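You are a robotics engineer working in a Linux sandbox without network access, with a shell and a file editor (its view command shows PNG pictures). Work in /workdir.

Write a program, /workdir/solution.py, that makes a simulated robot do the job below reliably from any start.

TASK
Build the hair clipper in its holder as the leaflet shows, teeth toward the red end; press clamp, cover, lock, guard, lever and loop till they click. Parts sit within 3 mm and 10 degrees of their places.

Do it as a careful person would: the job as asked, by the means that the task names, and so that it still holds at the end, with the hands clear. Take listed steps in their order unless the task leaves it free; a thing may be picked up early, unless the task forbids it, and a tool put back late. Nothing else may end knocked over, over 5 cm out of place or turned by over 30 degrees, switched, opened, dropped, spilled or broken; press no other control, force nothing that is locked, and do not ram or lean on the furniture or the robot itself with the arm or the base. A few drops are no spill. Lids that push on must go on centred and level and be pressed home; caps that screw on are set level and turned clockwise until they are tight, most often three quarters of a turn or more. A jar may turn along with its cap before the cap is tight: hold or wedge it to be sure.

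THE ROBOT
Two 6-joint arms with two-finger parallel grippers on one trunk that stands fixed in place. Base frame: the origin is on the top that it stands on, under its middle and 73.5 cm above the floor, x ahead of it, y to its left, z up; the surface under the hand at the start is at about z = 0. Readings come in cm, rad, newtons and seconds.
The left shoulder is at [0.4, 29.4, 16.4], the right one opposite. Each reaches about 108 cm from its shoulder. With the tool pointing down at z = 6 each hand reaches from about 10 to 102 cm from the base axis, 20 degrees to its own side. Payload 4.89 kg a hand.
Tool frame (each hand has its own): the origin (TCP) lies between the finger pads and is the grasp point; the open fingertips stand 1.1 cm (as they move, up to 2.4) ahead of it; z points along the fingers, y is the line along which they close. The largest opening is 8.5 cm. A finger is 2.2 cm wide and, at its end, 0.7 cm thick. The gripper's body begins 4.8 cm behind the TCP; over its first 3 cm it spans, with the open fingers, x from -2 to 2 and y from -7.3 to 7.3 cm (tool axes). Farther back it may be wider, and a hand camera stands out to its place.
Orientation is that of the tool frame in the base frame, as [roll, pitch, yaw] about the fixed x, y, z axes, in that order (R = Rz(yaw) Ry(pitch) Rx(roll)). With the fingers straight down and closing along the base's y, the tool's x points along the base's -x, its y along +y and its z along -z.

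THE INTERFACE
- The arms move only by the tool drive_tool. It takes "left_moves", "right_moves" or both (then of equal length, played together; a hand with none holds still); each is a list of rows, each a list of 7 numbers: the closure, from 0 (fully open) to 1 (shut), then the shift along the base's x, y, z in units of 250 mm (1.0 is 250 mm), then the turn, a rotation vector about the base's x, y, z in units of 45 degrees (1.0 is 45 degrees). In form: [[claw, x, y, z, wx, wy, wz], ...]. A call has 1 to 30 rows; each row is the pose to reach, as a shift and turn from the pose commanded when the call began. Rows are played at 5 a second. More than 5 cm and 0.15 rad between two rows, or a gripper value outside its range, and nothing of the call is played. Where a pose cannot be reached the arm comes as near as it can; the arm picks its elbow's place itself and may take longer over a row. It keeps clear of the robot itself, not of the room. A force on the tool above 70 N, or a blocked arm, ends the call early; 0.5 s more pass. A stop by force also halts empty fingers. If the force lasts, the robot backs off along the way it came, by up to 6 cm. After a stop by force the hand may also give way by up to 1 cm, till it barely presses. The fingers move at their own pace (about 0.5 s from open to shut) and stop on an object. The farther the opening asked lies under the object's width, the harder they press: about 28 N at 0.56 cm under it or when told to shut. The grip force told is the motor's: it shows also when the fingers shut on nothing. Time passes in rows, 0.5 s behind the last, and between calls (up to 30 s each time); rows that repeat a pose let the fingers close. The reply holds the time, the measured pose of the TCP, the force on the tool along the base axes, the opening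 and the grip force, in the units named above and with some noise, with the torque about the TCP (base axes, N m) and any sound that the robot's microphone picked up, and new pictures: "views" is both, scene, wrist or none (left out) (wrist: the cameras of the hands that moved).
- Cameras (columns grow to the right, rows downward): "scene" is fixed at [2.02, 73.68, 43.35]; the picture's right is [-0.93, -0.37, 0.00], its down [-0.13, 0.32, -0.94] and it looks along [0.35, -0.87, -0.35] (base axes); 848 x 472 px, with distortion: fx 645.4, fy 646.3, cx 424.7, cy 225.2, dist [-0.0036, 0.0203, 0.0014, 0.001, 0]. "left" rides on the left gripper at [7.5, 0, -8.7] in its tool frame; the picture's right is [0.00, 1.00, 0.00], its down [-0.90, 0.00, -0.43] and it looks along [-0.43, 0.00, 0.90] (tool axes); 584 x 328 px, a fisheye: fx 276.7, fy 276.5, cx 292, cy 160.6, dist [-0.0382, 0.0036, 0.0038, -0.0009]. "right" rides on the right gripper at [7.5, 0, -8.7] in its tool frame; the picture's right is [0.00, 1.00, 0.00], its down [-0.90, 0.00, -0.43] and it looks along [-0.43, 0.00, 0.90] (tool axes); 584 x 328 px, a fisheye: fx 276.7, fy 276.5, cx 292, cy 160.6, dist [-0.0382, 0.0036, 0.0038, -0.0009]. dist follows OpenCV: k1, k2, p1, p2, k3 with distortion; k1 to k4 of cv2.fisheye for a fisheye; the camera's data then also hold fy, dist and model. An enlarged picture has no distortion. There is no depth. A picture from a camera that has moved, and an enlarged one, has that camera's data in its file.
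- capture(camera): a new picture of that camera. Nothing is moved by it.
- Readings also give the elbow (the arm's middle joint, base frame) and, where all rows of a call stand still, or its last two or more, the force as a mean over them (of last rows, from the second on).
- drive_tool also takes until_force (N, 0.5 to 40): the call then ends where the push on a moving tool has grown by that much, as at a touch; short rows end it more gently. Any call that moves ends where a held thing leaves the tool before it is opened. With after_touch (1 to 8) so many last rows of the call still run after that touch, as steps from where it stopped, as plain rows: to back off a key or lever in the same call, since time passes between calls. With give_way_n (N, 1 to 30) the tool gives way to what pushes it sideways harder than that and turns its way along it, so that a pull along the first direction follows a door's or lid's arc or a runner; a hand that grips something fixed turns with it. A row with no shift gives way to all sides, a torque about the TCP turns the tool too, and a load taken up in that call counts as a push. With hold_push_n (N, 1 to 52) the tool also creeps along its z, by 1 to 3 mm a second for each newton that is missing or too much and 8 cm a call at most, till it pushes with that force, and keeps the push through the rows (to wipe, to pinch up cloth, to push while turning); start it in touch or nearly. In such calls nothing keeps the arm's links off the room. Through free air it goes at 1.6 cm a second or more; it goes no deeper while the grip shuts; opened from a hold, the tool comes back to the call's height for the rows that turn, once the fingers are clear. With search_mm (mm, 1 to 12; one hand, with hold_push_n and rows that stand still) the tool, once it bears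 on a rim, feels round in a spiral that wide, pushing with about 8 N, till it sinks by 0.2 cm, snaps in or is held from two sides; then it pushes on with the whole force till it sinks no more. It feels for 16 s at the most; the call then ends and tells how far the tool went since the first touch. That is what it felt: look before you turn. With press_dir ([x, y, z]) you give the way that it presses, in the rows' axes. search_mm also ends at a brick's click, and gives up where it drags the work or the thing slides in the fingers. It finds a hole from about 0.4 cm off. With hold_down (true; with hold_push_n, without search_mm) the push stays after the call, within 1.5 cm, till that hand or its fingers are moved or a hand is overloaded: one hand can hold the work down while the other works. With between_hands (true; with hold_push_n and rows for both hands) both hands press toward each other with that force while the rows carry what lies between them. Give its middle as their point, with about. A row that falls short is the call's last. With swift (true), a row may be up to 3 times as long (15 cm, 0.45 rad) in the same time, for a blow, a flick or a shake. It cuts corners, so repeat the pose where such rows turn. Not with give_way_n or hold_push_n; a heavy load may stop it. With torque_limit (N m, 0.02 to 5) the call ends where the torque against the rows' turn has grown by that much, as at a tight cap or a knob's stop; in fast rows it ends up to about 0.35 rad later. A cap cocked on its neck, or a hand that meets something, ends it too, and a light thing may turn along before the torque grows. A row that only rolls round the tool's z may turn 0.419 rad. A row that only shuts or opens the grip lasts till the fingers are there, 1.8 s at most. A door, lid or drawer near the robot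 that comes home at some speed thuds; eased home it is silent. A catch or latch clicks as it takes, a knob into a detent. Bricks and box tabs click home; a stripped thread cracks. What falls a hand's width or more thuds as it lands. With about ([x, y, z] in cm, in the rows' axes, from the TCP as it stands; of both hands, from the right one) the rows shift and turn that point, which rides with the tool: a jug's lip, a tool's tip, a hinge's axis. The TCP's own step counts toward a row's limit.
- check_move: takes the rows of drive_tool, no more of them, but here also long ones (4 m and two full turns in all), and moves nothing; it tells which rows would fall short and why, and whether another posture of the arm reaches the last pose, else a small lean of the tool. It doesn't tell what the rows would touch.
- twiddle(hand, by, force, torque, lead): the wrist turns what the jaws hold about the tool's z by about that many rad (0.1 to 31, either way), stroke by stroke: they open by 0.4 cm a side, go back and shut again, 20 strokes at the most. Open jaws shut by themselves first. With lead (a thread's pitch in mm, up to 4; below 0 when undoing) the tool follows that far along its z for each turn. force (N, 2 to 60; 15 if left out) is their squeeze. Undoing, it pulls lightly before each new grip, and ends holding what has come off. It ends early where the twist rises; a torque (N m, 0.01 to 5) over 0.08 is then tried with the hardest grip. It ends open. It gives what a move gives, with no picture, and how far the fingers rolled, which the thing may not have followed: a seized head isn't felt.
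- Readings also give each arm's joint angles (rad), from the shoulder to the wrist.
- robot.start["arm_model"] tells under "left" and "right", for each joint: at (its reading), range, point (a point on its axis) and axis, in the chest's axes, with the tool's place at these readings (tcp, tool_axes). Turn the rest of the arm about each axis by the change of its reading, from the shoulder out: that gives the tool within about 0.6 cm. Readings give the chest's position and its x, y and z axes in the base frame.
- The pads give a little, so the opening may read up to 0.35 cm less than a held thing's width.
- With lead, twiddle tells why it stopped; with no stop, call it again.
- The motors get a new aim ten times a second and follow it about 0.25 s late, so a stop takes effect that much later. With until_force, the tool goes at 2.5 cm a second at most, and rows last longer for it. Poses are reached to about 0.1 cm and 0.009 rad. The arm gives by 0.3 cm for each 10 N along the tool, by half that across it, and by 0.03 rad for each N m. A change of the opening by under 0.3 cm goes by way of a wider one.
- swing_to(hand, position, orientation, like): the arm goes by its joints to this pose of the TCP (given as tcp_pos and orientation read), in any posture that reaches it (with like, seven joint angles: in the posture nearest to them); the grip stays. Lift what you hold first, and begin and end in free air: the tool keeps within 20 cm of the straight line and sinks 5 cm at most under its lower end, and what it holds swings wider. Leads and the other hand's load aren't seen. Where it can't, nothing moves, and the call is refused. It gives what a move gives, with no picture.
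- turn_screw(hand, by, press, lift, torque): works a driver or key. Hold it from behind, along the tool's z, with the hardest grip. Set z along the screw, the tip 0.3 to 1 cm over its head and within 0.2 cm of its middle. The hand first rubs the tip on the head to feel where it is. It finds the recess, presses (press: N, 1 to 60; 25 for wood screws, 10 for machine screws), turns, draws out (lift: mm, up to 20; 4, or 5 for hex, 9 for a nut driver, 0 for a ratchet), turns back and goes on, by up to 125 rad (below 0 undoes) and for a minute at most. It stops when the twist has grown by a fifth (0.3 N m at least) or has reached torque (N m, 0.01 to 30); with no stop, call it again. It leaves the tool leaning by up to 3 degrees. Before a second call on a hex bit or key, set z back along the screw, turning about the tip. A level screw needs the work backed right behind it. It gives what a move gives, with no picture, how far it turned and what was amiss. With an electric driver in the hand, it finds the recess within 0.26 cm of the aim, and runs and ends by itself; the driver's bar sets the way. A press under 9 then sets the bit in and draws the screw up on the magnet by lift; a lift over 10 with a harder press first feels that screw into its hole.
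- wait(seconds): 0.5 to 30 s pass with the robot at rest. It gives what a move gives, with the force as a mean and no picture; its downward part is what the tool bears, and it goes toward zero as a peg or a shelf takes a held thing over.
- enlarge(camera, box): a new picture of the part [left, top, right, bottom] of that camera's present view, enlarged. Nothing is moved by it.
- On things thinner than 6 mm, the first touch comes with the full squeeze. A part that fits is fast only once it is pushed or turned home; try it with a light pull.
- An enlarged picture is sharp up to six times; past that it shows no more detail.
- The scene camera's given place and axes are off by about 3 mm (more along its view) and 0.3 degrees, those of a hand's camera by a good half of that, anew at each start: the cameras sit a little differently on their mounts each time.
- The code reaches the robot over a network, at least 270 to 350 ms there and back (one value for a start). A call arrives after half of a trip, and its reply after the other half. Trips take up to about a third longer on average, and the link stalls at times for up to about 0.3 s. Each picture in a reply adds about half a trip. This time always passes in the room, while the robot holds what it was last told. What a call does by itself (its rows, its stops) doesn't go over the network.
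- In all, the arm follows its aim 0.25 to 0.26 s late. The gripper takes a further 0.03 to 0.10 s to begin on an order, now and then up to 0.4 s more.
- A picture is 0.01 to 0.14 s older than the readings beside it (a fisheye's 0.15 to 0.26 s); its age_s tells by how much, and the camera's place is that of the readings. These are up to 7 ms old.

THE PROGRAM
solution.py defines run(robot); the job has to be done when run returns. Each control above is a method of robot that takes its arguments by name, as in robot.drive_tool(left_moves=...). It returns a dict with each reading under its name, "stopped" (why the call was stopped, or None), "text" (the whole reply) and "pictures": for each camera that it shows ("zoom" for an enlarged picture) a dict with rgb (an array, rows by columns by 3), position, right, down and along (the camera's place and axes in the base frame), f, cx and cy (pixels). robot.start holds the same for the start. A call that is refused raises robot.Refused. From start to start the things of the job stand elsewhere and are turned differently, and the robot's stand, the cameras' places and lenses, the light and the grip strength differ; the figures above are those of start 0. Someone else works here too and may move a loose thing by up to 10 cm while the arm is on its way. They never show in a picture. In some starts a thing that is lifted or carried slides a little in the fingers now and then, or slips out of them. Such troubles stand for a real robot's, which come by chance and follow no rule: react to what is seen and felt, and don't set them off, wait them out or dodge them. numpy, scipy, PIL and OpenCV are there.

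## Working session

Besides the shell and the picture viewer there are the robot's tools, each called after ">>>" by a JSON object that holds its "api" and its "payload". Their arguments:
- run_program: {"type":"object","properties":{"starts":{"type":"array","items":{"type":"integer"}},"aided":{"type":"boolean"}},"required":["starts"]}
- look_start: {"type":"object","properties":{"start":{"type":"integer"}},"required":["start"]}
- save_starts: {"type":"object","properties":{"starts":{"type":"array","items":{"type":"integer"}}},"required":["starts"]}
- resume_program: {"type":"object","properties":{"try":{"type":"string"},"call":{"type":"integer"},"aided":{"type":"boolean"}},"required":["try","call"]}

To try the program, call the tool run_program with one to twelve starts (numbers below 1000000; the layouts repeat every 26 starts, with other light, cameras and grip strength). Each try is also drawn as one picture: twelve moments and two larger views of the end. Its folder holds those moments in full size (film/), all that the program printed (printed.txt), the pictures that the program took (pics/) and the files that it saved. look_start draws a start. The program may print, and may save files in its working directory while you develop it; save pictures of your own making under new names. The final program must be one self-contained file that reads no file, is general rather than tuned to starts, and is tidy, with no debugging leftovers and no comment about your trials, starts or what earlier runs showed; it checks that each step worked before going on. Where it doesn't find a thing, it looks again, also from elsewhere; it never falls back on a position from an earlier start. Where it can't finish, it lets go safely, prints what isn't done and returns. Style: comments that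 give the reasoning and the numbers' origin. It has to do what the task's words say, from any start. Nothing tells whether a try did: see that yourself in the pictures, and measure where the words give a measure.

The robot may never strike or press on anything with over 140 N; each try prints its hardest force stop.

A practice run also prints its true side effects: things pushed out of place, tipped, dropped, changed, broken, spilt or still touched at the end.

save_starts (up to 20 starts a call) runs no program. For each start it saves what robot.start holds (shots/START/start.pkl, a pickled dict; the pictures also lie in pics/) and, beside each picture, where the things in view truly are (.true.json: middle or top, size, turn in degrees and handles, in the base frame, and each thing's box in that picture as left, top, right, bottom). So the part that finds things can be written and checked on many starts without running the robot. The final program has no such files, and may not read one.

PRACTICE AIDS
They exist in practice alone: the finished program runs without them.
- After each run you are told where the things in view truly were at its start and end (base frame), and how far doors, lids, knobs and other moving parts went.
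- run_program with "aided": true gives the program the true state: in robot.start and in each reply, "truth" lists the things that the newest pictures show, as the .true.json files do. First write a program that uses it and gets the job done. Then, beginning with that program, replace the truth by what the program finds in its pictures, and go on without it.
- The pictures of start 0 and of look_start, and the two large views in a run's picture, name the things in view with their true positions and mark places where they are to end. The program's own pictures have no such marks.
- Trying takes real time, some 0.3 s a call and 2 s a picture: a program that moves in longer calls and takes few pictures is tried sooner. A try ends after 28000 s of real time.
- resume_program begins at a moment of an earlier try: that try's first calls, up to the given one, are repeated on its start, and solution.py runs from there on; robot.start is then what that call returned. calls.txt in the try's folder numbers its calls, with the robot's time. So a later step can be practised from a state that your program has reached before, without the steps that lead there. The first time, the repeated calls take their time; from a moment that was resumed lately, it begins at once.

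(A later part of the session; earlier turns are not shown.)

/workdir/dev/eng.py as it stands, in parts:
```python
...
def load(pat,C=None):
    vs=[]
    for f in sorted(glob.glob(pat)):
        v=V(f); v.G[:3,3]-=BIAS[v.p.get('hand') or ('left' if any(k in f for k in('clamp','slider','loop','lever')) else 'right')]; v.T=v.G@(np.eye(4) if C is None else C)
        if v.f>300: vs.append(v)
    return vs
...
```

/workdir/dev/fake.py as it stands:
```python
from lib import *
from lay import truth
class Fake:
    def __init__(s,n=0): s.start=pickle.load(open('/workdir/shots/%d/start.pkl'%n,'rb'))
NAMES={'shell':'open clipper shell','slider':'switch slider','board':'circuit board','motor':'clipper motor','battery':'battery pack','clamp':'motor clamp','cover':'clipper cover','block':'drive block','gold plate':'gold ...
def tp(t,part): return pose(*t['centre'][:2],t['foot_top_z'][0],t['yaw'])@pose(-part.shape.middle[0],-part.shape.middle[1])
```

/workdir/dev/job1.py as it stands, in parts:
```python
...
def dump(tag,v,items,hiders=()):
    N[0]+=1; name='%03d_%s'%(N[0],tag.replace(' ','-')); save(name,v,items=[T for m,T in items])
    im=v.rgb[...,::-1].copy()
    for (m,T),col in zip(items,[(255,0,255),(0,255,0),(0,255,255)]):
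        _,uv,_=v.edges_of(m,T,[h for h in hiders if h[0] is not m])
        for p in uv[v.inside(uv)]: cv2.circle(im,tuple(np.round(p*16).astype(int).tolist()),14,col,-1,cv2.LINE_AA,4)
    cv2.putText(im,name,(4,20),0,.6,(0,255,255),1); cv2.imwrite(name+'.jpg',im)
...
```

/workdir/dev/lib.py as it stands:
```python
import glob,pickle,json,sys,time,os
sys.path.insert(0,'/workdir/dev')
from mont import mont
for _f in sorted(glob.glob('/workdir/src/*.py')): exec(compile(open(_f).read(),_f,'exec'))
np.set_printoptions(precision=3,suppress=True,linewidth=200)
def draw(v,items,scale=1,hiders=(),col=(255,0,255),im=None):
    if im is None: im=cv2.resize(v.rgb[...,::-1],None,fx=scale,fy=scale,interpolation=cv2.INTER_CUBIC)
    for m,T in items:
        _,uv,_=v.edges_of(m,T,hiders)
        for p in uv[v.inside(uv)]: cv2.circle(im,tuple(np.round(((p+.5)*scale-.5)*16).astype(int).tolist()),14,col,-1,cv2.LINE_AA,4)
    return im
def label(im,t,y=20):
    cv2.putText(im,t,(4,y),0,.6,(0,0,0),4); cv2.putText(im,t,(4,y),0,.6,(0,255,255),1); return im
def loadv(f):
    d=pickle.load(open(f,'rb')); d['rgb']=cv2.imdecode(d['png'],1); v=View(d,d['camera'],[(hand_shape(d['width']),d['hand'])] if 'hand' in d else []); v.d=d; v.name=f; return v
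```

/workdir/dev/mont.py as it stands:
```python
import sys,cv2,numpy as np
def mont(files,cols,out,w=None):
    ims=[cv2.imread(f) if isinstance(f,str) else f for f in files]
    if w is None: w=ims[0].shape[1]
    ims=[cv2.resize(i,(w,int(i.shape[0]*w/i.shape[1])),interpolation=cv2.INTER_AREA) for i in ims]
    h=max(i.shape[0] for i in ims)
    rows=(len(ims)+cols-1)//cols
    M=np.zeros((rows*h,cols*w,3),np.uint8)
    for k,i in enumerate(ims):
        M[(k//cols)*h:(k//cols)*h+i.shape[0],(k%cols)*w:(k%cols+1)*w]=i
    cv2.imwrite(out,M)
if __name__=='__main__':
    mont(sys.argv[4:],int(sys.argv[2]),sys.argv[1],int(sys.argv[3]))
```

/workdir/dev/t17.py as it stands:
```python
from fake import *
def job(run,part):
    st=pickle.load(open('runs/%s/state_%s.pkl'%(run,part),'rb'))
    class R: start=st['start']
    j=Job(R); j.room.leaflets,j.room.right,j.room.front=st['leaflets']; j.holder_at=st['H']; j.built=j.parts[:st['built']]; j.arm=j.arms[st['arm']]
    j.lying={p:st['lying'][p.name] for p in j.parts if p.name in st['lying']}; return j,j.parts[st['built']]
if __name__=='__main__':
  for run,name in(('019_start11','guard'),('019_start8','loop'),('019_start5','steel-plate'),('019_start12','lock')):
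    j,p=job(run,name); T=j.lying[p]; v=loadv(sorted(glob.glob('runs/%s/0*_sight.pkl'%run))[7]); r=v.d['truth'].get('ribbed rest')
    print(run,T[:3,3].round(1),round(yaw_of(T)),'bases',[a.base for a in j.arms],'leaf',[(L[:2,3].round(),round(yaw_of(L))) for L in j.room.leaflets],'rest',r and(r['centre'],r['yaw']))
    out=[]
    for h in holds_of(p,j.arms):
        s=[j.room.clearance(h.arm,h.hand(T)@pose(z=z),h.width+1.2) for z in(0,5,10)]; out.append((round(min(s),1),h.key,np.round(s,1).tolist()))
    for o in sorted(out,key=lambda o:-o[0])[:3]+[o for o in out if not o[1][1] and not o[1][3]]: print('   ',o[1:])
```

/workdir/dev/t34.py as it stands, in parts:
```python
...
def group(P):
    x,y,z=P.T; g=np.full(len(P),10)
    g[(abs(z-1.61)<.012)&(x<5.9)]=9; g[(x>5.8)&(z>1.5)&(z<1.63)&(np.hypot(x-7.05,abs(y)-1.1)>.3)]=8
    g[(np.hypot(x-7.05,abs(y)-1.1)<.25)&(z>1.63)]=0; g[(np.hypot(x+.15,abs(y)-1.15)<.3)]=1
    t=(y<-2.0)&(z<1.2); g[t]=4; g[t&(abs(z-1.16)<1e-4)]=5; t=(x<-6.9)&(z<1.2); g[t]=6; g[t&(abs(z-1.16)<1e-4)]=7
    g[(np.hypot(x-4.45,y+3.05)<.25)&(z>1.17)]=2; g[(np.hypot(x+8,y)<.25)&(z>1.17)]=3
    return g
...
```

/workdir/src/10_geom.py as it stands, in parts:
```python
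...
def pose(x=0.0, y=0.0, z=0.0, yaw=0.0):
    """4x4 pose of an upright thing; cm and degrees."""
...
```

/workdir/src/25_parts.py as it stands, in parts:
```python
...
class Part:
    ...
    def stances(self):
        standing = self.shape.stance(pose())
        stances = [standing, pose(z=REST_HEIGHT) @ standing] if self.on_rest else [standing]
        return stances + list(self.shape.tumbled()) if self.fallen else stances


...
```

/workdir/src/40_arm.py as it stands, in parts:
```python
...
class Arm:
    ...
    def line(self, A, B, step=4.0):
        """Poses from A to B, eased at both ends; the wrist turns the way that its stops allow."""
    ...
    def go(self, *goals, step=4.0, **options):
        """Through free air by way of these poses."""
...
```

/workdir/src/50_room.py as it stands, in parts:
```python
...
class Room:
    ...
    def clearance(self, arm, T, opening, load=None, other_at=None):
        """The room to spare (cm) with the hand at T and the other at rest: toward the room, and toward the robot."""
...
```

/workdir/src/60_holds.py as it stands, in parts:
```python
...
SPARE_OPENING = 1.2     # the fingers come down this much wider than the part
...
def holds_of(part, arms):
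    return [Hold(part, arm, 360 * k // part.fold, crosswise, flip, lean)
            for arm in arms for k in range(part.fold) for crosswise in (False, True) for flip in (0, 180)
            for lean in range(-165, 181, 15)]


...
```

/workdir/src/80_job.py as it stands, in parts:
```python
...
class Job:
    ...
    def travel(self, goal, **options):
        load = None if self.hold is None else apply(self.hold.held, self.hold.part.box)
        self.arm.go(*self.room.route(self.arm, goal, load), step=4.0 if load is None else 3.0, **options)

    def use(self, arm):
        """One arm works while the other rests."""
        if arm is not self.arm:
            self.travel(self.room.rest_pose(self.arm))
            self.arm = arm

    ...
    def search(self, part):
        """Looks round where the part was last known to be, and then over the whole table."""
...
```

```bash
cd /workdir && grep -h -r "fall short" runs/*/log.txt runs/*/printed.txt | cut -c1-420 | sort | uniq | head -8; cat > dev/t41.py <<'E'
from t17 import *
import glob
seen=set()
for d in sorted(glob.glob('runs/0[12]*_start*'),reverse=True):
    n=int(d.split('start')[1])%26
    if n in seen or not os.path.exists(d+'/state_shell.pkl'): continue
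    seen.add(n); st=pickle.load(open(d+'/state_shell.pkl','rb')); s=st['start']
    b=[np.array(s['arm_model'][a]['point'][0][:2]) for a in('left','right')]
    near=[(k,round(min(np.linalg.norm(T[:2,3]-x) for x in b),1),T[:2,3].round().tolist()) for k,T in st['lying'].items()]
    print(n,d[5:],b[0],b[1],[x for x in near if x[1]<17.5])
E
python3 dev/t41.py | sort -n
```

```text
      [260 107] right hand would fall short: row 1 (row 1: the arm would meet the robot's body; short by 0.7 cm and 0.0 rad; no clear posture reaches the last pose from here; it does with the tool turned by [0.227, -0.035, -0.14] rad about the base axes) None None
      [279 113] right hand would fall short: row 1 (row 1: the arm would meet the robot's body; short by 2.6 cm and 0.0 rad; no clear posture reaches the last pose from here; it does with the tool turned by [0.244, -0.035, -0.07] rad about the base axes) None None
      [672 292] left hand would fall short: row 1 (row 1: the arm would meet the robot's body; short by 2.8 cm and 0.0 rad; no clear posture reaches the last pose from here; it does with the tool turned by [-0.105, 0.244, 0.0] rad about the base axes) None None
      [681 296] left hand would fall short: row 1 (row 1: the arm would meet the robot's body; short by 2.7 cm and 0.0 rad; no clear posture reaches the last pose from here; it does with the tool turned by [-0.105, 0.244, 0.0] rad about the base axes) None None
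      [839 378] right hand would fall short: row 1 (row 1: the arm would meet the robot's body; short by 0.4 cm and 0.0 rad; no clear posture reaches the last pose from here; it does with the tool turned by [0.209, -0.175, 0.0] rad about the base axes) None None
{'stopped': None, 'text': "left hand would fall short: row 1, 2, 3 (row 1: the arm would meet the robot's body; short by 4.0 cm and 0.0 rad; no clear posture reaches the last pose from here)", 'left hand would fall short': "row 1, 2, 3 (row 1: the arm would meet the robot's body; short by 4.0 cm and 0.0 rad; no clear posture reaches the last pose from here)"}
0 014_start0 [ 6. 42.] [  6. -42.] []
1 017_start1 [ 6. 42.] [  6. -42.] []
2 017_start2 [ 6. 42.] [  6. -42.] [('guard', np.float64(15.6), [19.0, -34.0])]
3 017_start3 [ 6. 42.] [  6. -42.] []
4 017_start4 [ 6. 42.] [  6. -42.] [('slider', np.float64(17.0), [19.0, 31.0])]
5 025_start5 [ 6. 42.] [  6. -42.] [('guard', np.float64(15.7), [20.0, -36.0])]
6 025_start6 [ 6. 42.] [  6. -42.] [('lever', np.float64(16.8), [20.0, 33.0]), ('guard', np.float64(15.9), [18.0, -32.0])]
7 019_start7 [ 6. 42.] [  6. -42.] []
8 019_start8 [ 6. 42.] [  6. -42.] []
9 019_start9 [ 6. 42.] [  6. -42.] [('guard', np.float64(16.9), [15.0, -28.0]), ('clamp', np.float64(16.7), [18.0, 31.0])]
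10 019_start10 [ 6. 42.] [  6. -42.] [('lock', np.float64(14.2), [16.0, -32.0]), ('guard', np.float64(12.3), [18.0, -39.0])]
11 019_start11 [ 6. 42.] [  6. -42.] [('guard', np.float64(13.0), [7.0, -29.0])]
12 019_start12 [ 6. 42.] [  6. -42.] [('loop', np.float64(11.0), [10.0, 32.0])]
13 019_start13 [ 6. 42.] [  6. -42.] [('block', np.float64(16.4), [19.0, -31.0])]
14 019_start14 [ 6. 42.] [  6. -42.] [('clamp', np.float64(15.5), [21.0, 44.0]), ('motor', np.float64(13.8), [10.0, 29.0])]
15 019_start15 [ 6. 42.] [  6. -42.] [('lock', np.float64(12.1), [18.0, -45.0])]
16 019_start16 [ 6. 42.] [  6. -42.] [('block', np.float64(14.4), [20.0, -39.0])]
17 025_start17 [ 6. 42.] [  6. -42.] [('slider', np.float64(17.3), [23.0, 45.0])]
18 025_start18 [ 6. 42.] [  6. -42.] [('loop', np.float64(10.8), [17.0, 43.0])]
19 023_start19 [ 6. 42.] [  6. -42.] [('battery', np.float64(15.0), [12.0, 28.0])]
20 023_start20 [ 6. 42.] [  6. -42.] [('loop', np.float64(14.0), [18.0, 35.0])]
22 025_start22 [ 6. 42.] [  6. -42.] []
23 025_start23 [ 6. 42.] [  6. -42.] []
24 025_start24 [ 6. 42.] [  6. -42.] [('battery', np.float64(14.4), [13.0, 30.0])]
25 025_start25 [ 6. 42.] [  6. -42.] [('battery', np.float64(13.0), [19.0, 39.0]), ('guard', np.float64(11.7), [16.0, -37.0])]
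```

```bash
cd /workdir && cat > dev/exp6.py <<'E'
def xrun(self):
    for a in self.arms: a.aim=a.pose.copy()
    mine=0 if self.robot.start['pictures'] and abs(self.arms[0].pose[0,3]*1000%2)>=0 else 0
    self.robot.r.capture(camera='left')
    which=int(np.argmax([SEL in str(sorted((t['name'],t['centre']) for t in self.robot.r.start.get('truth'))) for SEL in ('zzz',)]))
    for a in self.arms: a.go(pose(z=max(0,34-a.pose[2,3]))@a.pose)
    self.arm=self.arms[1]; self.use(self.arms[0])
    out=[]; P={p.name:p for p in self.parts}
    for arm in self.arms:
        self.use(arm); self.travel(pose(28,26,34,0))
        for name in('loop',):
          for d in(10.5,12):
            for bearing in(-70,-5):
              for rel in(0,22,45,68):
                part=P[name]; c=self.arms[0].base+d*np.array([np.cos(np.radians(bearing)),np.sin(np.radians(bearing))])
                T=pose(*c,0,bearing+rel)@part.stances()[0]
                for h in holds_of(part,[arm]):
                    if not -30<=h.key[3]<=60: continue
                    hand=h.hand(T); arm.opening=h.width+SPARE_OPENING
                    s=np.array([self.room.clearance(arm,hand@pose(z=z),arm.opening) for z in(0,5,10)])
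                    if s[:,0].min()<-1: continue
                    look=hand@pose(z=10); a=arm.line(arm.aim,look); a=a[::-1][::max(1,len(a)//5)][::-1]
                    rows=arm.rows(a+[hand@pose(z=z) for z in(7,4,2,0)])
                    try: t=self.robot.r.check_move(**{arm.name+'_moves':rows})['text']
                    except self.robot.Refused as e: t='REFUSED '+str(e)
                    out.append((name,d,bearing,rel,h.key,hand,arm.opening,s,len(rows),t))
        pickle.dump(out,open('oracle.pkl','wb'))
_run=xrun
E
sed -i '/mine=0/d;/which=int/d;/capture(camera/d' dev/exp6.py; ./mk hooks "D['resume']='/workdir/runs/025_start18/state_loop.pkl'" exp6
```

```text
(no output)
```

>>> {"api": "run_program", "payload": {"starts": [18], "aided": true}}

```text
start 18: the program ran to its end; ended at 186 s after 438 calls; force stops 0; side effects: none; picture: runs/026_start18/film.png
truly, at the start (base frame, cm): open clipper shell middle [35.6, 35.1, 1.7], turned -116.0 degrees; switch slider middle [42.2, 50.6, 0.9], turned 132.0 degrees; circuit board middle [40.2, -6.2, 2.0], turned -100.0 degrees; battery pack middle [36.9, 53.8, 1.0], turned -99.0 degrees; clipper motor middle [17.3, 18.0, 0.9], turned -150.0 degrees; drive block middle [15.2, 7.5, 0.5], turned -149.0 degrees; gold comb plate middle [39.1, -11.8, 1.5], turned -100.0 degrees; steel comb plate middle [37.9, -18.5, 1.6], turned -100.0 degrees; motor clamp middle [23.6, 5.7, 0.8], turned -164.0 degrees; clipper cover middle [25.6, -7.7, 1.0], turned -69.0 degrees; plate lock middle [26.6, -20.7, 0.5], turned 70.0 degrees; grey guard comb middle [25.5, -28.6, 0.9], turned -97.0 degrees; taper lever middle [43.1, 3.5, 0.6], turned -62.0 degrees; hanging loop middle [17.4,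 42.0, 0.5], turned 119.0 degrees; clipper leaflet middle [56.6, 2.4, 13.3], turned -91.0 degrees; ribbed rest middle [39.0, -12.8, 0.7], turned -100.0 degrees
truly, at the end (base frame, cm): open clipper shell middle [35.6, 35.1, 1.7], turned -116.0 degrees; switch slider middle [42.2, 50.6, 0.9], turned 132.0 degrees; circuit board middle [40.2, -6.2, 2.0], turned -100.0 degrees; battery pack middle [36.9, 53.8, 1.0], turned -99.0 degrees; clipper motor middle [17.3, 18.0, 0.9], turned -150.0 degrees; drive block middle [15.2, 7.5, 0.5], turned -149.0 degrees; gold comb plate middle [39.1, -11.8, 1.5], turned -100.0 degrees; steel comb plate middle [37.9, -18.5, 1.6], turned -100.0 degrees; motor clamp middle [23.6, 5.7, 0.8], turned -164.0 degrees; clipper cover middle [25.6, -7.7, 1.0], turned -69.0 degrees; plate lock middle [26.6, -20.7, 0.5], turned 70.0 degrees; grey guard comb middle [25.5, -28.6, 0.9], turned -97.0 degrees; taper lever middle [43.1, 3.5, 0.6], turned -62.0 degrees; hanging loop middle [17.4, 42.0, 0.5], turned 119.0 degrees; clipper leaflet middle [56.6, 2.4, 13.3], turned -91.0 degrees
13
```

```bash
cd /workdir; cat > dev/t42.py <<'E'
from lib import *
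import re,collections
out=pickle.load(open(sys.argv[1],'rb')); print(len(out))
G=collections.defaultdict(list)
for name,d,b,rel,key,hand,op,s,n,t in out:
    m=re.search(r'short: row ([\d, ]+) \(row \d+: (.*?); short by (\S+) cm and (\S+)',t)
    rows=[int(x) for x in m.group(1).split(',')] if m else []
    ok=not any(r>n-5 for r in rows) and 'REFUSED' not in t
    G[d,b,rel].append((key,ok,s[:,1].min(),m and (rows[0]-n,m.group(2)[-12:],m.group(3))))
for k,v in G.items():
    print(k,'OK',['%s%s%s/%d:%.1f'%(key[0][0],'x' if key[1] else '','f' if key[2] else '',key[3],s) for key,ok,s,m in v if ok])
    print('      NO',['%s%s%s/%d:%.1f(%s,%s)'%(key[0][0],'x' if key[1] else '','f' if key[2] else '',key[3],s,m and m[0],m and m[2]) for key,ok,s,m in v if not ok and s>-1])
E
python3 dev/t42.py runs/026_start18/oracle.pkl | tr -d "'"
```

```text
432
(10.5, -70, 0) OK [l/45:-1.0, l/60:0.8, lf/-30:0.5, r/45:-0.8, r/60:0.8, rf/-30:0.5]
      NO [rf/-15:-0.4(-3,2.5)]
(10.5, -70, 22) OK [l/60:0.1, r/60:0.1]
      NO [lf/-30:-0.3(-1,1.1), r/45:-0.6(0,1.6), rf/-30:-0.3(-1,1.1), rf/-15:-0.6(-2,2.1)]
(10.5, -70, 45) OK []
      NO [l/60:-0.7(-1,0.9), lxf/45:-0.7(-1,1.6), r/45:-0.8(-1,2.1), r/60:-0.7(-1,0.9), rf/-30:-0.9(-2,2.3)]
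(10.5, -70, 68) OK [lxf/45:0.1, lxf/60:0.4, rxf/45:-2.4]
      NO [rx/-30:0.1(-3,2.1)]
(10.5, -5, 0) OK [l/45:-1.0, l/60:0.8, lf/-30:0.5, r/45:0.2, rf/-30:0.5, rf/-15:-1.4]
      NO []
(10.5, -5, 22) OK [l/60:0.1]
      NO [lf/-30:-0.3(-4,3.9)]
(10.5, -5, 45) OK []
      NO [l/60:-0.7(-1,0.8), lxf/45:-0.7(-1,1.0), lxf/60:-0.5(0,2.1), rx/-30:-0.8(-2,1.1), rxf/45:-0.7(-1,1.0), rxf/60:-0.5(0,2.0)]
(10.5, -5, 68) OK [lxf/45:0.1, lxf/60:0.5, rx/-30:0.1, rxf/30:-2.9, rxf/45:0.3, rxf/60:0.5]
      NO [rx/-15:-0.8(-1,0.6)]
(12, -70, 0) OK [l/30:-3.4, l/45:0.5, l/60:2.3, lf/-30:1.9, r/30:-2.8, r/45:0.6, r/60:2.3, rf/-30:1.9, rf/-15:1.0]
      NO []
(12, -70, 22) OK [l/45:-0.9, l/60:1.6, lf/-30:1.2, r/30:-2.9, r/45:0.8, r/60:1.6, rf/-30:1.2]
      NO [lxf/45:-0.0(-2,1.3), lxf/60:0.0(-5,2.2), rf/-15:0.9(0,2.2)]
(12, -70, 45) OK [l/60:0.8, lxf/45:-0.3, r/60:0.8]
      NO [lf/-30:-0.1(-2,1.0), r/45:0.6(-1,0.5), rf/-30:0.6(-1,2.3), rf/-15:-0.3(-2,2.3)]
(12, -70, 68) OK [lx/-30:1.6, lxf/30:-1.7, lxf/45:1.6, lxf/60:0.7, rx/-30:0.9, rxf/30:-2.0, rxf/45:-2.5]
      NO [r/45:0.1(-2,1.6), r/60:0.2(-1,2.1), rf/-30:-0.8(-2,2.8), rx/-15:-0.5(-4,1.8)]
(12, -5, 0) OK [l/30:-3.4, l/45:0.5, l/60:2.3, lf/-30:1.9, r/30:-2.0, r/45:1.7, rf/-30:1.9, rf/-15:-0.9]
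      NO []
(12, -5, 22) OK [l/45:-0.9, l/60:1.6]
      NO [lf/-30:1.2(-4,3.6), lxf/45:-0.0(-2,0.4), lxf/60:0.0(-1,1.2), rx/-30:-0.5(-2,2.3), rxf/30:-0.6(-2,2.1), rxf/45:-0.0(-2,0.5), rxf/60:0.0(-1,1.2)]
(12, -5, 45) OK [l/60:0.8, lxf/45:0.8, lxf/60:0.9, rx/-30:0.6, rxf/30:-1.1, rxf/45:0.8, rxf/60:0.9]
      NO [lf/-30:-0.1(-4,3.8), rx/-15:-0.4(-1,1.5)]
(12, -5, 68) OK [lx/-30:1.6, lxf/30:-1.7, lxf/45:1.6, lxf/60:1.9, rx/-30:1.6, rx/-15:-0.2, rxf/30:-1.4, rxf/45:1.8, rxf/60:1.9]
      NO []
```

```bash
cd /workdir && python3 - <<'E'
import pickle,re,collections
out=pickle.load(open('runs/026_start18/oracle.pkl','rb'))
c=collections.Counter(re.sub(r'[\d.]+','N',re.sub(r'\[.*?\]','[]',o[-1])) for o in out)
for k,v in c.most_common(40): print(v,k[:260])
E
grep -c "out of reach" runs/02[35]_*/log.txt runs/019_*/log.txt | tr '\n' ' '; grep -h "out of reach" runs/023_*/log.txt runs/025_start{22,24,25,17,6}/log.txt | cut -c1-260 | head -30
```

```text
109 right hand would fall short: row N, N, N, N, N, N (row N: the arm would meet the other arm; short by N cm and N rad; no clear posture reaches the last pose from here)
76 every row is in reach
50 right hand would fall short: row N, N, N, N, N (row N: the arm would meet the other arm; short by N cm and N rad; no clear posture reaches the last pose from here)
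32 right hand would fall short: row N, N, N, N, N, N, N (row N: the arm would meet the other arm; short by N cm and N rad; no clear posture reaches the last pose from here)
17 right hand would fall short: row N, N, N (row N: the arm would meet the robot's body; short by N cm and N rad; no clear posture reaches the last pose from here)
16 left hand would fall short: row N, N, N (row N: the arm would meet the robot's body; short by N cm and N rad; no clear posture reaches the last pose from here)
11 left hand would fall short: row N, N, N, N, N, N, N, N (row N: the arm would meet the robot's body; short by N cm and N rad; no clear posture reaches the last pose from here)
11 right hand would fall short: row N, N, N, N, N, N (row N: joint N at its end (N is at the shoulder); short by N cm and N rad; no clear posture reaches the last pose from here)
10 right hand would fall short: row N, N, N, N (row N: the arm would meet the robot's body; short by N cm and N rad; no clear posture reaches the last pose from here)
9 left hand would fall short: row N, N (row N: the arm would meet the robot's body; short by N cm and N rad; no clear posture reaches the last pose from here; it does with the tool turned by [] rad about the base axes)
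8 left hand would fall short: row N, N, N, N, N, N, N (row N: the arm would meet the robot's body; short by N cm and N rad; no clear posture reaches the last pose from here)
8 right hand would fall short: row N, N (row N: the arm would meet the robot's body; short by N cm and N rad; no clear posture reaches the last pose from here)
7 left hand would fall short: row N, N (row N: the arm would meet the robot's body; short by N cm and N rad; no clear posture reaches the last pose from here)
7 right hand would fall short: row N, N, N, N, N (row N: the arm would meet the other arm; short by N cm and N rad; no clear posture reaches the last pose from here; it does with the tool turned by [] rad about the base axes)
7 right hand would fall short: row N, N, N, N (row N: the arm would meet the other arm; short by N cm and N rad; no clear posture reaches the last pose from here; it does with the tool turned by [] rad about the base axes)
7 right hand would fall short: row N, N, N, N (row N: the arm would meet the other arm; short by N cm and N rad; no clear posture reaches the last pose from here)
4 left hand would fall short: row N, N, N, N (row N: the arm would meet the robot's body; short by N cm and N rad; no clear posture reaches the last pose from here)
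4 right hand would fall short: row N, N (row N: the arm would meet the robot's body; short by N cm and N rad; no clear posture reaches the last pose from here; it does with the tool turned by [] rad about the base axes)
4 right hand would fall short: row N, N, N, N, N, N, N (row N: joint N at its end (N is at the shoulder); short by N cm and N rad; no clear posture reaches the last pose from here)
4 right hand would fall short: row N, N, N, N, N, N (row N: the arm would meet the other arm; short by N cm and N rad; no clear posture reaches the last pose from here; it does with the tool turned by [] rad about the base axes)
3 left hand would fall short: row N (row N: the arm would meet the robot's body; short by N cm and N rad; no clear posture reaches the last pose from here; it does with the tool turned by [] rad about the base axes)
3 right hand would fall short: row N (row N: the arm would meet the robot's body; short by N cm and N rad; no clear posture reaches the last pose from here; it does with the tool turned by [] rad about the base axes)
3 right hand would fall short: row N, N, N (row N: the arm would meet the other arm; short by N cm and N rad; no clear posture reaches the last pose from here; it does with the tool turned by [] rad about the base axes)
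2 right hand would fall short: row N, N, N (row N: the arm would meet the other arm; short by N cm and N rad; no clear posture reaches the last pose from here)
2 right hand would fall short: row N, N, N, N (row N: the arm would meet the robot's body; short by N cm and N rad; no clear posture reaches the last pose from here; it does with the tool turned by [] rad about the base axes)
2 right hand would fall short: row N, N, N, N, N, N, N, N (row N: joint N at its end (N is at the shoulder); short by N cm and N rad; no clear posture reaches the last pose from here)
2 right hand would fall short: row N, N, N, N, N, N (row N: joint N at its end (N is at the shoulder); short by N cm and N rad; no clear posture reaches the last pose from here; it does with the tool turned by [] rad about the base axes)
1 left hand would fall short: row N, N, N, N, N (row N: the arm would meet the robot's body; short by N cm and N rad; no clear posture reaches the last pose from here)
1 left hand would fall short: row N, N, N, N, N (row N: the arm would meet the robot's body; short by N cm and N rad; no clear posture reaches the last pose from here; it does with the tool turned by [] rad about the base axes)
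1 left hand would fall short: row N, N, N, N, N, N, N, N, N (row N: the arm would meet the robot's body; short by N cm and N rad; no clear posture reaches the last pose from here)
1 left hand would fall short: row N, N, N, N, N, N (row N: the arm would meet the robot's body; short by N cm and N rad; no clear posture reaches the last pose from here; it does with the tool turned by [] rad about the base axes)
1 left hand would fall short: row N, N, N, N, N (row N: the arm would meet the robot's body; short by N cm and N rad; another posture of the arm reaches the last pose)
1 left hand would fall short: row N (row N: the arm would meet the robot's body; short by N cm and N rad; another posture of the arm reaches the last pose)
1 right hand would fall short: row N, N (row N: the arm would meet the other arm; short by N cm and N rad; no clear posture reaches the last pose from here; it does with the tool turned by [] rad about the base axes)
1 right hand would fall short: row N, N (row N: the arm would meet the other arm; short by N cm and N rad; no clear posture reaches the last pose from here)
1 right hand would fall short: row N, N, N, N, N, N, N (row N: the arm would meet the other arm; short by N cm and N rad; no clear posture reaches the last pose from here; it does with the tool turned by [] rad about the base axes)
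1 right hand would fall short: row N, N, N, N (row N: the arm would meet the other arm; short by N cm and N rad; another posture of the arm reaches the last pose)
1 right hand would fall short: row N (row N: the arm would meet the other arm; short by N cm and N rad; no clear posture reaches the last pose from here; it does with the tool turned by [] rad about the base axes)
1 right hand would fall short: row N, N, N, N, N, N, N (row N: the arm would meet the other arm; short by N cm and N rad; another posture of the arm reaches the last pose)
1 right hand would fall short: row N, N, N, N, N (row N: the arm would meet the other arm; short by N cm and N rad; another posture of the arm reaches the last pose)
runs/023_start17/log.txt:0 runs/023_start18/log.txt:0 runs/023_start19/log.txt:0 runs/023_start20/log.txt:0 runs/025_start17/log.txt:0 runs/025_start18/log.txt:43 runs/025_start22/log.txt:0 runs/025_start23/log.txt:1 runs/025_start24/log.txt:0 runs/025_start25/log.txt:4 runs/025_start5/log.txt:2 runs/025_start6/log.txt:0 runs/019_start10/log.txt:0 runs/019_start11/log.txt:0 runs/019_start12/log.txt:0 runs/019_start13/log.txt:0 runs/019_start14/log.txt:0 runs/019_start15/log.txt:0 runs/019_start16/log.txt:0 runs/019_start5/log.txt:0 runs/019_start6/log.txt:1 runs/019_start7/log.txt:0 runs/019_start8/log.txt:2 runs/019_start9/log.txt:0       [785 355] right hand out of reach, approached as far as the arm can: row 1 (row 1: the arm would meet the robot's body; short by 0.3 cm and 0.0 rad) [-0.8, 0.2, 0.0] 6.52
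      [810 369] right hand out of reach, approached as far as the arm can: row 8 (row 8: the arm would meet the robot's body; short by 0.0 cm and 0.052 rad) [0.4, -0.1, 0.2] 5.3
      [811 370] right hand out of reach, approached as far as the arm can: row 1 (row 1: the arm would meet the robot's body; short by 0.9 cm and 0.0 rad) [-1.0, 0.3, -0.2] 5.3
      [859 386] right hand out of reach, approached as far as the arm can: row 5 (row 5: the arm would meet the robot's body; short by 0.4 cm and 0.0 rad) [0.1, 0.5, -0.2] 6.52
```

```bash
cd /workdir && python3 dev/odd.py '025_start2[245]' 24; python3 dev/odd.py '025_start17' 24;  python3 dev/odd.py '025_start6' 24
```

```text
##### 025_start22 [('-49.75', '[]')]
 == motor t 312 call 118
    rec True q [.78 .78 .78] at [.0, 20.7, .9] err [.1 -.] -1 est 0
    grasp ('left', False, 0, -15) w 2.38
    moved aside [13.5 17.2 3.3] lean 15
    rec True q [.81 .81 .81] at [14.0, 17.9, .9] err [-. .] 0 est 0
    grasp ('left', False, 0, 0) w 2.32
    inf True [-. . -. -. . -.] q0 .86 max .86 w 2.29
    lower True off [-.01 .05 .12] F [.1 -.1 1.7] w 2.29
    seated True [.73 .4 .66 .68 .58 .61] shell [-1.258 -.053 -.001]
    truth in seat [-. -.06 .03] yaw -1 [3.4, 5.2]
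 == clamp t 442 call 185
    rec True q [.83 .83 .83] at [33.5, 12.2, .8] err [. -.] -0 est 0
    grasp ('right', True, 0, 0) w 2.35 False False
    rec False q [.14 .14 .12] truth [35.9, 17.8, .8] yaw -106.0
    search at [35.9, 17.8, .8] err [-. .] 0 est 0
    rec True q [.8 .8 .8] at [35.9, 17.8, .8] err [-. .] 0 est 0
    grasp ('right', False, 0, 0) w 3.14
    inf True [-. -. -. -. . -.] q0 .91 max .92 w 3.14
    lower True off [-.01 .03 -.01] F [-.4 -.2 .2] w 3.14
    seated True [] shell [-1.287 .039 -.009]
    truth in seat [-.08 -.02 -.] yaw 1 [4.0, 5.6]
 == lock t 709 call 334
    rec True q [.84 .84 .84] at [10.1, -8.8, .5] err [-.1 -.] 0 est 0
    grasp ('left', False, 180, -15) w 3.4
    moved aside [14.8 -9.3 2.6] lean 15
    rec True q [.88 .88 .88] at [14.1, -9.1, .5] err [-. -.] 0 est 0
    grasp ('left', False, 0, 0) w 3.42
    inf True [-.01 -. . -. -. .] q0 .68 max .68 w 3.42
    lower True off [.03 .05 .04] F [-.6 .1 .] w 3.42
    seated True [] shell [-1.293 .037 -.004]
    truth in seat [-.07 -.02 .07] yaw 0 [6.1, 7.1]
 == loop t 854 call 412
    rec True q [.81 .81 .81] at [24.4, 45.3, .5] err [.1 -.] 0 est 0
    grasp ('right', False, 0, 15) w 1.99
    moved aside [25.9 29.9 2.6] lean 15
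    rec True q [.76 .76 .76] at [25.8, 29.9, .5] err [.1 .] -0 est 0
    grasp ('right', False, 0, 0) w 2.0
    inf True [-. -. . -. . .] q0 .81 max .81 w 2.0
    [914 444] heard: snap [-1.3, -.3, 8.1] 2.0
    lower True off [.07 -.01 -.05] F [-1.3 -.3 8.1] w 2.0
    seated True [] shell [-1.309 .012 -.006]
    truth in seat [.02 -.1 .05] yaw 0 [4.2, 5.1]
##### 025_start24 [('-54.5', '[]')]
 == shell t 174 call 39
    rec True q [.56 .56 .56] at [30.4, 48.3, 1.7] err [. -.] 0 est 0
    grasp ('left', True, 0, 0) w 4.51
    moved aside [32.7 28.1 2.5] lean 0
    rec True q [.55 .55 .25] at [32.0, 30.1, 1.7] err [. -.] -0 est 0
    grasp ('left', False, 0, 0) w 4.55
    inf True [.02 -. -. . -. -.] q0 .75 max .75 w 4.55
    [274 87] went: [.0, .1, -.02] SANK [.0, -.3, .6] 4.55
    lower True off [-.05 .07 -.03] F [-.5 -.3 6.41] w 4.55
    seated True [.74 .24 .42 .7 .33 .27] shell [-1.303 .048 -.01]
    truth in seat [-.02 -.04 -.03] yaw -0 [3.0, 6.5]
 == motor t 382 call 153
    rec True q [.89 .89 .89] at [22.2, -1.0, .9] err [-.1 -.] -0 est 0
    grasp ('left', True, 0, 0) w 3.19
    moved aside [20. -. 2.6] lean 0
    rec True q [.83 .82 .82] at [20.0, -.1, .9] err [-. .1] -0 est 0
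    grasp ('left', False, 0, 0) w 2.31
    inf True [. . . -. . -.] q0 .80 max .80 w 2.31
    lower True off [.03 -.06 .16] F [-.4 .2 1.1] w 2.31
    seated True [.76 .38 .62 .61 .53 .52] shell [-1.319 .062 .002]
    truth in seat [-.05 .04 .03] yaw -0 [3.4, 5.2]
 == lever t 860 call 428
    rec True q [.81 .81 .49] at [20.8, 14.0, .6] err [-. .] -0 est 0
    grasp ('left', True, 0, 0) w .61
    moved aside [19.9 14.8 2.7] lean 0
    rec False q [.04 .04 .04] truth [16.5, 20.4, .6] yaw -82.0
    search at [16.5, 20.4, .6] err [. -.] -1 est 0
    rec True q [.72 .72 .72] at [16.5, 20.4, .6] err [. .] -0 est 0
    grasp ('right', False, 0, 0) w 4.01
    inf True [-. -. . -. . .] q0 .89 max .89 w 4.01
    lower False off [.11 .01 .69] F [-.1 .2 -.3] w 4.01
    inf True [. -. . . . .] q0 .88 max .88 w 4.01
    lower True off [. .02 .] F [-.7 .4 1.8] w 4.01
    seated True [] shell [-1.218 .074 .004]
    truth in seat [.03 -.04 .08] yaw -0 [4.2, 5.3]
##### 025_start25 [('-59.5', '[]')]
 == slider t 215 call 64
    rec True q [.89 .89 .89] at [3.1, 16.9, .9] err [-. -.] 0 est 0
    grasp ('left', False, 0, 0) w 2.44 False False
    rec False q [. . .] truth [11.7, 14.6, .9] yaw -105.0
    search at [11.7, 14.6, .9] err [-. .] -1 est 0
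    rec True q [.89 .89 .89] at [11.7, 14.6, .9] err [-. -.] 0 est 0
    grasp ('left', False, 90, 0) w 1.18
    inf True [-.01 -.01 . -. -. -.] q0 .84 max .84 w 1.18
    lower True off [.01 .02 -.02] F [-.3 . .2] w 1.18
    seated True [.78 .83 .65 .63 .61 .69] shell [-1.296 -.058 -.002]
    truth in seat [.03 .06 .01] yaw -90 [3.4, 5.2]
 == battery t 359 call 139
    rec True q [.69 .65 .63] at [18.9, 39.2, 1.0] err [. -.] -0 est 0
    grasp ('left', True, 180, -30) w 4.84
    moved aside [20.9 29.8 2.4] lean 30
    rec True q [.81 .81 .63] at [20.1, 30.0, 1.0] err [. -.] -0 est 0
    grasp ('right', False, 0, 0) w 2.63
    inf True [-. . . -. . -.] q0 .92 max .92 w 2.63
    lower True off [.05 -.01 .14] F [-.6 -.2 1.1] w 2.63
    seated True [.81 .37 .48 .49 .7 .69] shell [-1.31 .037 -.004]
    truth in seat [.04 -.05 .06] yaw 0 [3.4, 5.3]
 == block t 556 call 233
    rec True q [.96 .96 .96] at [52.2, -28.1, .5] err [. .] 0 est 0
    grasp ('right', True, 180, 0) w 2.47
    moved aside [44. -30.1 2.6] lean 0
    rec True q [.94 .94 .94] at [44.0, -30.1, .5] err [.1 .] -0 est 0
    grasp ('right', False, 0, 0) w 3.42
    inf True [. .01 -. . . -.] q0 .86 max .87 w 3.42
    lower True off [-.02 .02 .02] F [-1.2 .3 .5] w 3.42
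    seated True [.54 .29 .52 .49 .53 .59] shell [-1.334 .055 -.006]
    truth in seat [.02 -.01 .05] yaw 0 [4.6, 5.5]
 == guard t 769 call 349
    rec True q [.77 .77 .77] at [16.5, -37.1, .9] err [.1 .1] -0 est 0
    [785 355] right hand out of reach, approached as far as the arm can: row 1 (row 1: the arm would meet the robot's body; short by .3 cm and .0 rad) [-.8, .2, .0] 6.52
    grasp ('right', False, 180, -30) w 5.3
    [810 369] right hand out of reach, approached as far as the arm can: row 8 (row 8: the arm would meet the robot's body; short by .0 cm and .052 rad) [.4, -.1, .2] 5.3
    [811 370] right hand out of reach, approached as far as the arm can: row 1 (row 1: the arm would meet the robot's body; short by .9 cm and .0 rad) [-1.0, .3, -.2] 5.3
    STOPPED at [21.3 -25. 13.] goals [[21.5, -35.0, 11.3], [20.0, -24.0, 11.2], [20.6, -26.0, 11.2], [17.2, -24.1, 4.3]] the right hand did not get where it should: None
    moved aside [19.8 -20.9 2.3] lean 30
    rec True q [.66 .66 .66] at [20.0, -21.1, .9] err [. .] 0 est 0
    [839 378] right hand would fall short: row 1 (row 1: the arm would meet the robot's body; short by .4 cm and .0 rad; no clear posture reaches the last pose from here; it 
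    grasp ('right', False, 0, 0) w 6.52 False False
    rec True q [.72 .72 .63] at [20.0, -21.1, .9] err [-. .] 0 est 0
    [859 386] right hand out of reach, approached as far as the arm can: row 5 (row 5: the arm would meet the robot's body; short by .4 cm and .0 rad) [.1, .5, -.2] 6.52
    grasp ('right', False, 180, 0) w 5.35
    STOPPED at [30.1 -7.6 11.2] goals [[20.4, -21.3, 11.1], [30.0, -7.3, 11.0], [30.0, -7.3, 10.0]] the right hand did not get where it should: None
    inf True [-. -. . . . -.] q0 .80 max .81 w 5.35
    [880 397] heard: snap [.1, -.4, 2.6] 5.35
    lower True off [. -.02 -.13] F [.1 -.4 2.6] w 5.35
    seated True [] shell [-1.297 .026 -.004]
    truth in seat [-.02 .12 -.08] yaw 0 [5.3, 7.0]
##### 025_start17 [('-54.25', '[]')]
 == slider t 208 call 66
    rec True q [.72 .72 .72] at [23.2, 45.2, .9] err [. -.] -0 est 0
    grasp ('left', False, 270, -15) w 1.19
    moved aside [24. 29. 3.2] lean 15
    rec True q [.82 .82 .82] at [23.1, 30.0, .9] err [. -.] 0 est 0
    grasp ('right', False, 0, 0) w 1.19
    inf True [-.01 -. . . . -.] q0 .75 max .75 w 1.19
    [301 102] went: [-.06, -.22, -.3] SANK [.0, 1.0, .7] 1.19
    lower True off [.14 -.07 -.02] F [-.22 .35 7.47] w 1.19
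    seated True [.71 .76 .49 .47 .63 .61] shell [-1.204 -.046 .009]
    truth in seat [.06 -.06 .02] yaw 0 [3.4, 5.2]
 == lever t 713 call 348
    rec True q [.71 .71 .71] at [17.4, 25.5, .6] err [-.1 .] 1 est 0
    grasp ('right', False, 0, 0) w 4.0
    inf True [-. -.01 -. -. -. .] q0 .70 max .73 w 4.0
    lower False off [.19 .06 .69] F [.3 -.1 .7] w 4.0
    inf True [. -. . -. . .] q0 .72 max .77 w 4.0
    lower False off [.07 .06 .71] F [-.4 -.4 .5] w 4.0
    inf True [. -. -. . -. .] q0 .70 max .74 w 4.0
    lower False off [.16 .04 .69] F [.3 -.9 .5] w 4.0
    moved aside [25.5 3.2 2.5] lean 0
    rec True q [.83 .82 .82] at [26.1, 3.2, .6] err [.1 .] 0 est 0
    grasp ('right', False, 0, 0) w 4.01
    inf True [-. . . . . .] q0 .82 max .83 w 4.01
    lower True off [-.24 .02 -.01] F [1. 1.5 1.] w 4.01
    seated True [] shell [-.936 .04 -.007]
    truth in seat [-.2 .01 .07] yaw -1 [4.2, 5.3]
##### 025_start6 [('-59.5', '[]')]
 == cover t 408 call 169
    rec True q [.51 .51 .51] at [46.0, -35.7, 1.0] err [-. .] -0 est 0
    grasp ('left', False, 0, 0) w 5.76 False False
    rec False q [.06 .06 .06] truth [42.0, -42.3, 1.0] yaw -166.0
    search at [42.0, -42.3, 1.0] err [. .] 0 est 0
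    rec True q [.54 .54 .33] at [42.0, -42.3, 1.0] err [-.1 .] 0 est 0
    grasp ('right', False, 0, 0) w 4.57
    inf True [. -. -. -. -. .] q0 .78 max .78 w 4.57
    lower True off [-.05 .01 .01] F [.1 -.3 .] w 4.57
    seated True [] shell [-1.33 -.046 -.003]
    truth in seat [-.01 .04 .03] yaw 0 [4.6, 6.6]
 == guard t 652 call 287
    rec True q [.62 .62 .61] at [18.6, -32.2, .9] err [-. -.] -0 est 0
    [672 292] left hand would fall short: row 1 (row 1: the arm would meet the robot's body; short by 2.8 cm and .0 rad; no clear posture reaches the last pose from here; it 
    grasp ('left', False, 0, 0) w 6.5 False False
    rec True q [.7 .69 .59] at [18.6, -32.2, .9] err [. -.1] -0 est 0
    [681 296] left hand would fall short: row 1 (row 1: the arm would meet the robot's body; short by 2.7 cm and .0 rad; no clear posture reaches the last pose from here; it 
    grasp ('left', False, 0, 0) w 6.53 False False
    rec True q [.81 .81 .71] at [18.6, -32.2, .9] err [-. -.] -0 est 0
    grasp ('left', True, 180, 0) w 3.49
    moved aside [20.2 -29.9 2.6] lean 0
    rec True q [.67 .66 .53] at [20.1, -30.0, .9] err [-. .] -0 est 0
    grasp ('left', False, 0, 0) w 5.33
    inf True [-. -. -. -. . -.] q0 .71 max .72 w 5.33
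    lower True off [. -.02 -.13] F [-.1 -.2 .] w 5.33
    seated True [] shell [-1.348 -.028 -.002]
    truth in seat [.14 .04 -.08] yaw 1 [5.3, 7.0]
```

```bash
cd /workdir && R=runs/025_start17; ls $R/*lever*jpg $R/*loop*.jpg runs/025_start24/*lever*jpg | tr '\n' ' '; python3 dev/mont.py v/a.png 3 600 $R/*lever_insert.jpg $R/*lever_seated.jpg runs/025_start24/*lever_insert.jpg | head -1
```

```text
runs/025_start17/082_lever_recognise.jpg runs/025_start17/083_lever_grasp.jpg runs/025_start17/084_lever_grasp.jpg runs/025_start17/085_lever_insert.jpg runs/025_start17/086_lever_insert.jpg runs/025_start17/087_lever_insert.jpg runs/025_start17/088_lever_recognise.jpg runs/025_start17/089_lever_grasp.jpg runs/025_start17/090_lever_grasp.jpg runs/025_start17/091_lever_insert.jpg runs/025_start17/092_lever_seated.jpg runs/025_start17/093_loop_recognise.jpg runs/025_start17/094_loop_grasp.jpg runs/025_start17/095_loop_grasp.jpg runs/025_start17/096_loop_insert.jpg runs/025_start17/097_loop_seated.jpg runs/025_start24/085_lever_recognise.jpg runs/025_start24/086_lever_grasp.jpg runs/025_start24/087_lever_grasp.jpg runs/025_start24/088_lever_recognise.jpg runs/025_start24/089_lever_sight.jpg runs/025_start24/090_lever_recognise.jpg runs/025_start24/091_lever_grasp.jpg runs/025_start24/092_lever_grasp.jpg runs/025_start24/093_lever_insert.jpg runs/025_start24/094_lever_insert.jpg runs/025_start24/095_lever_seated.jpg 
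```

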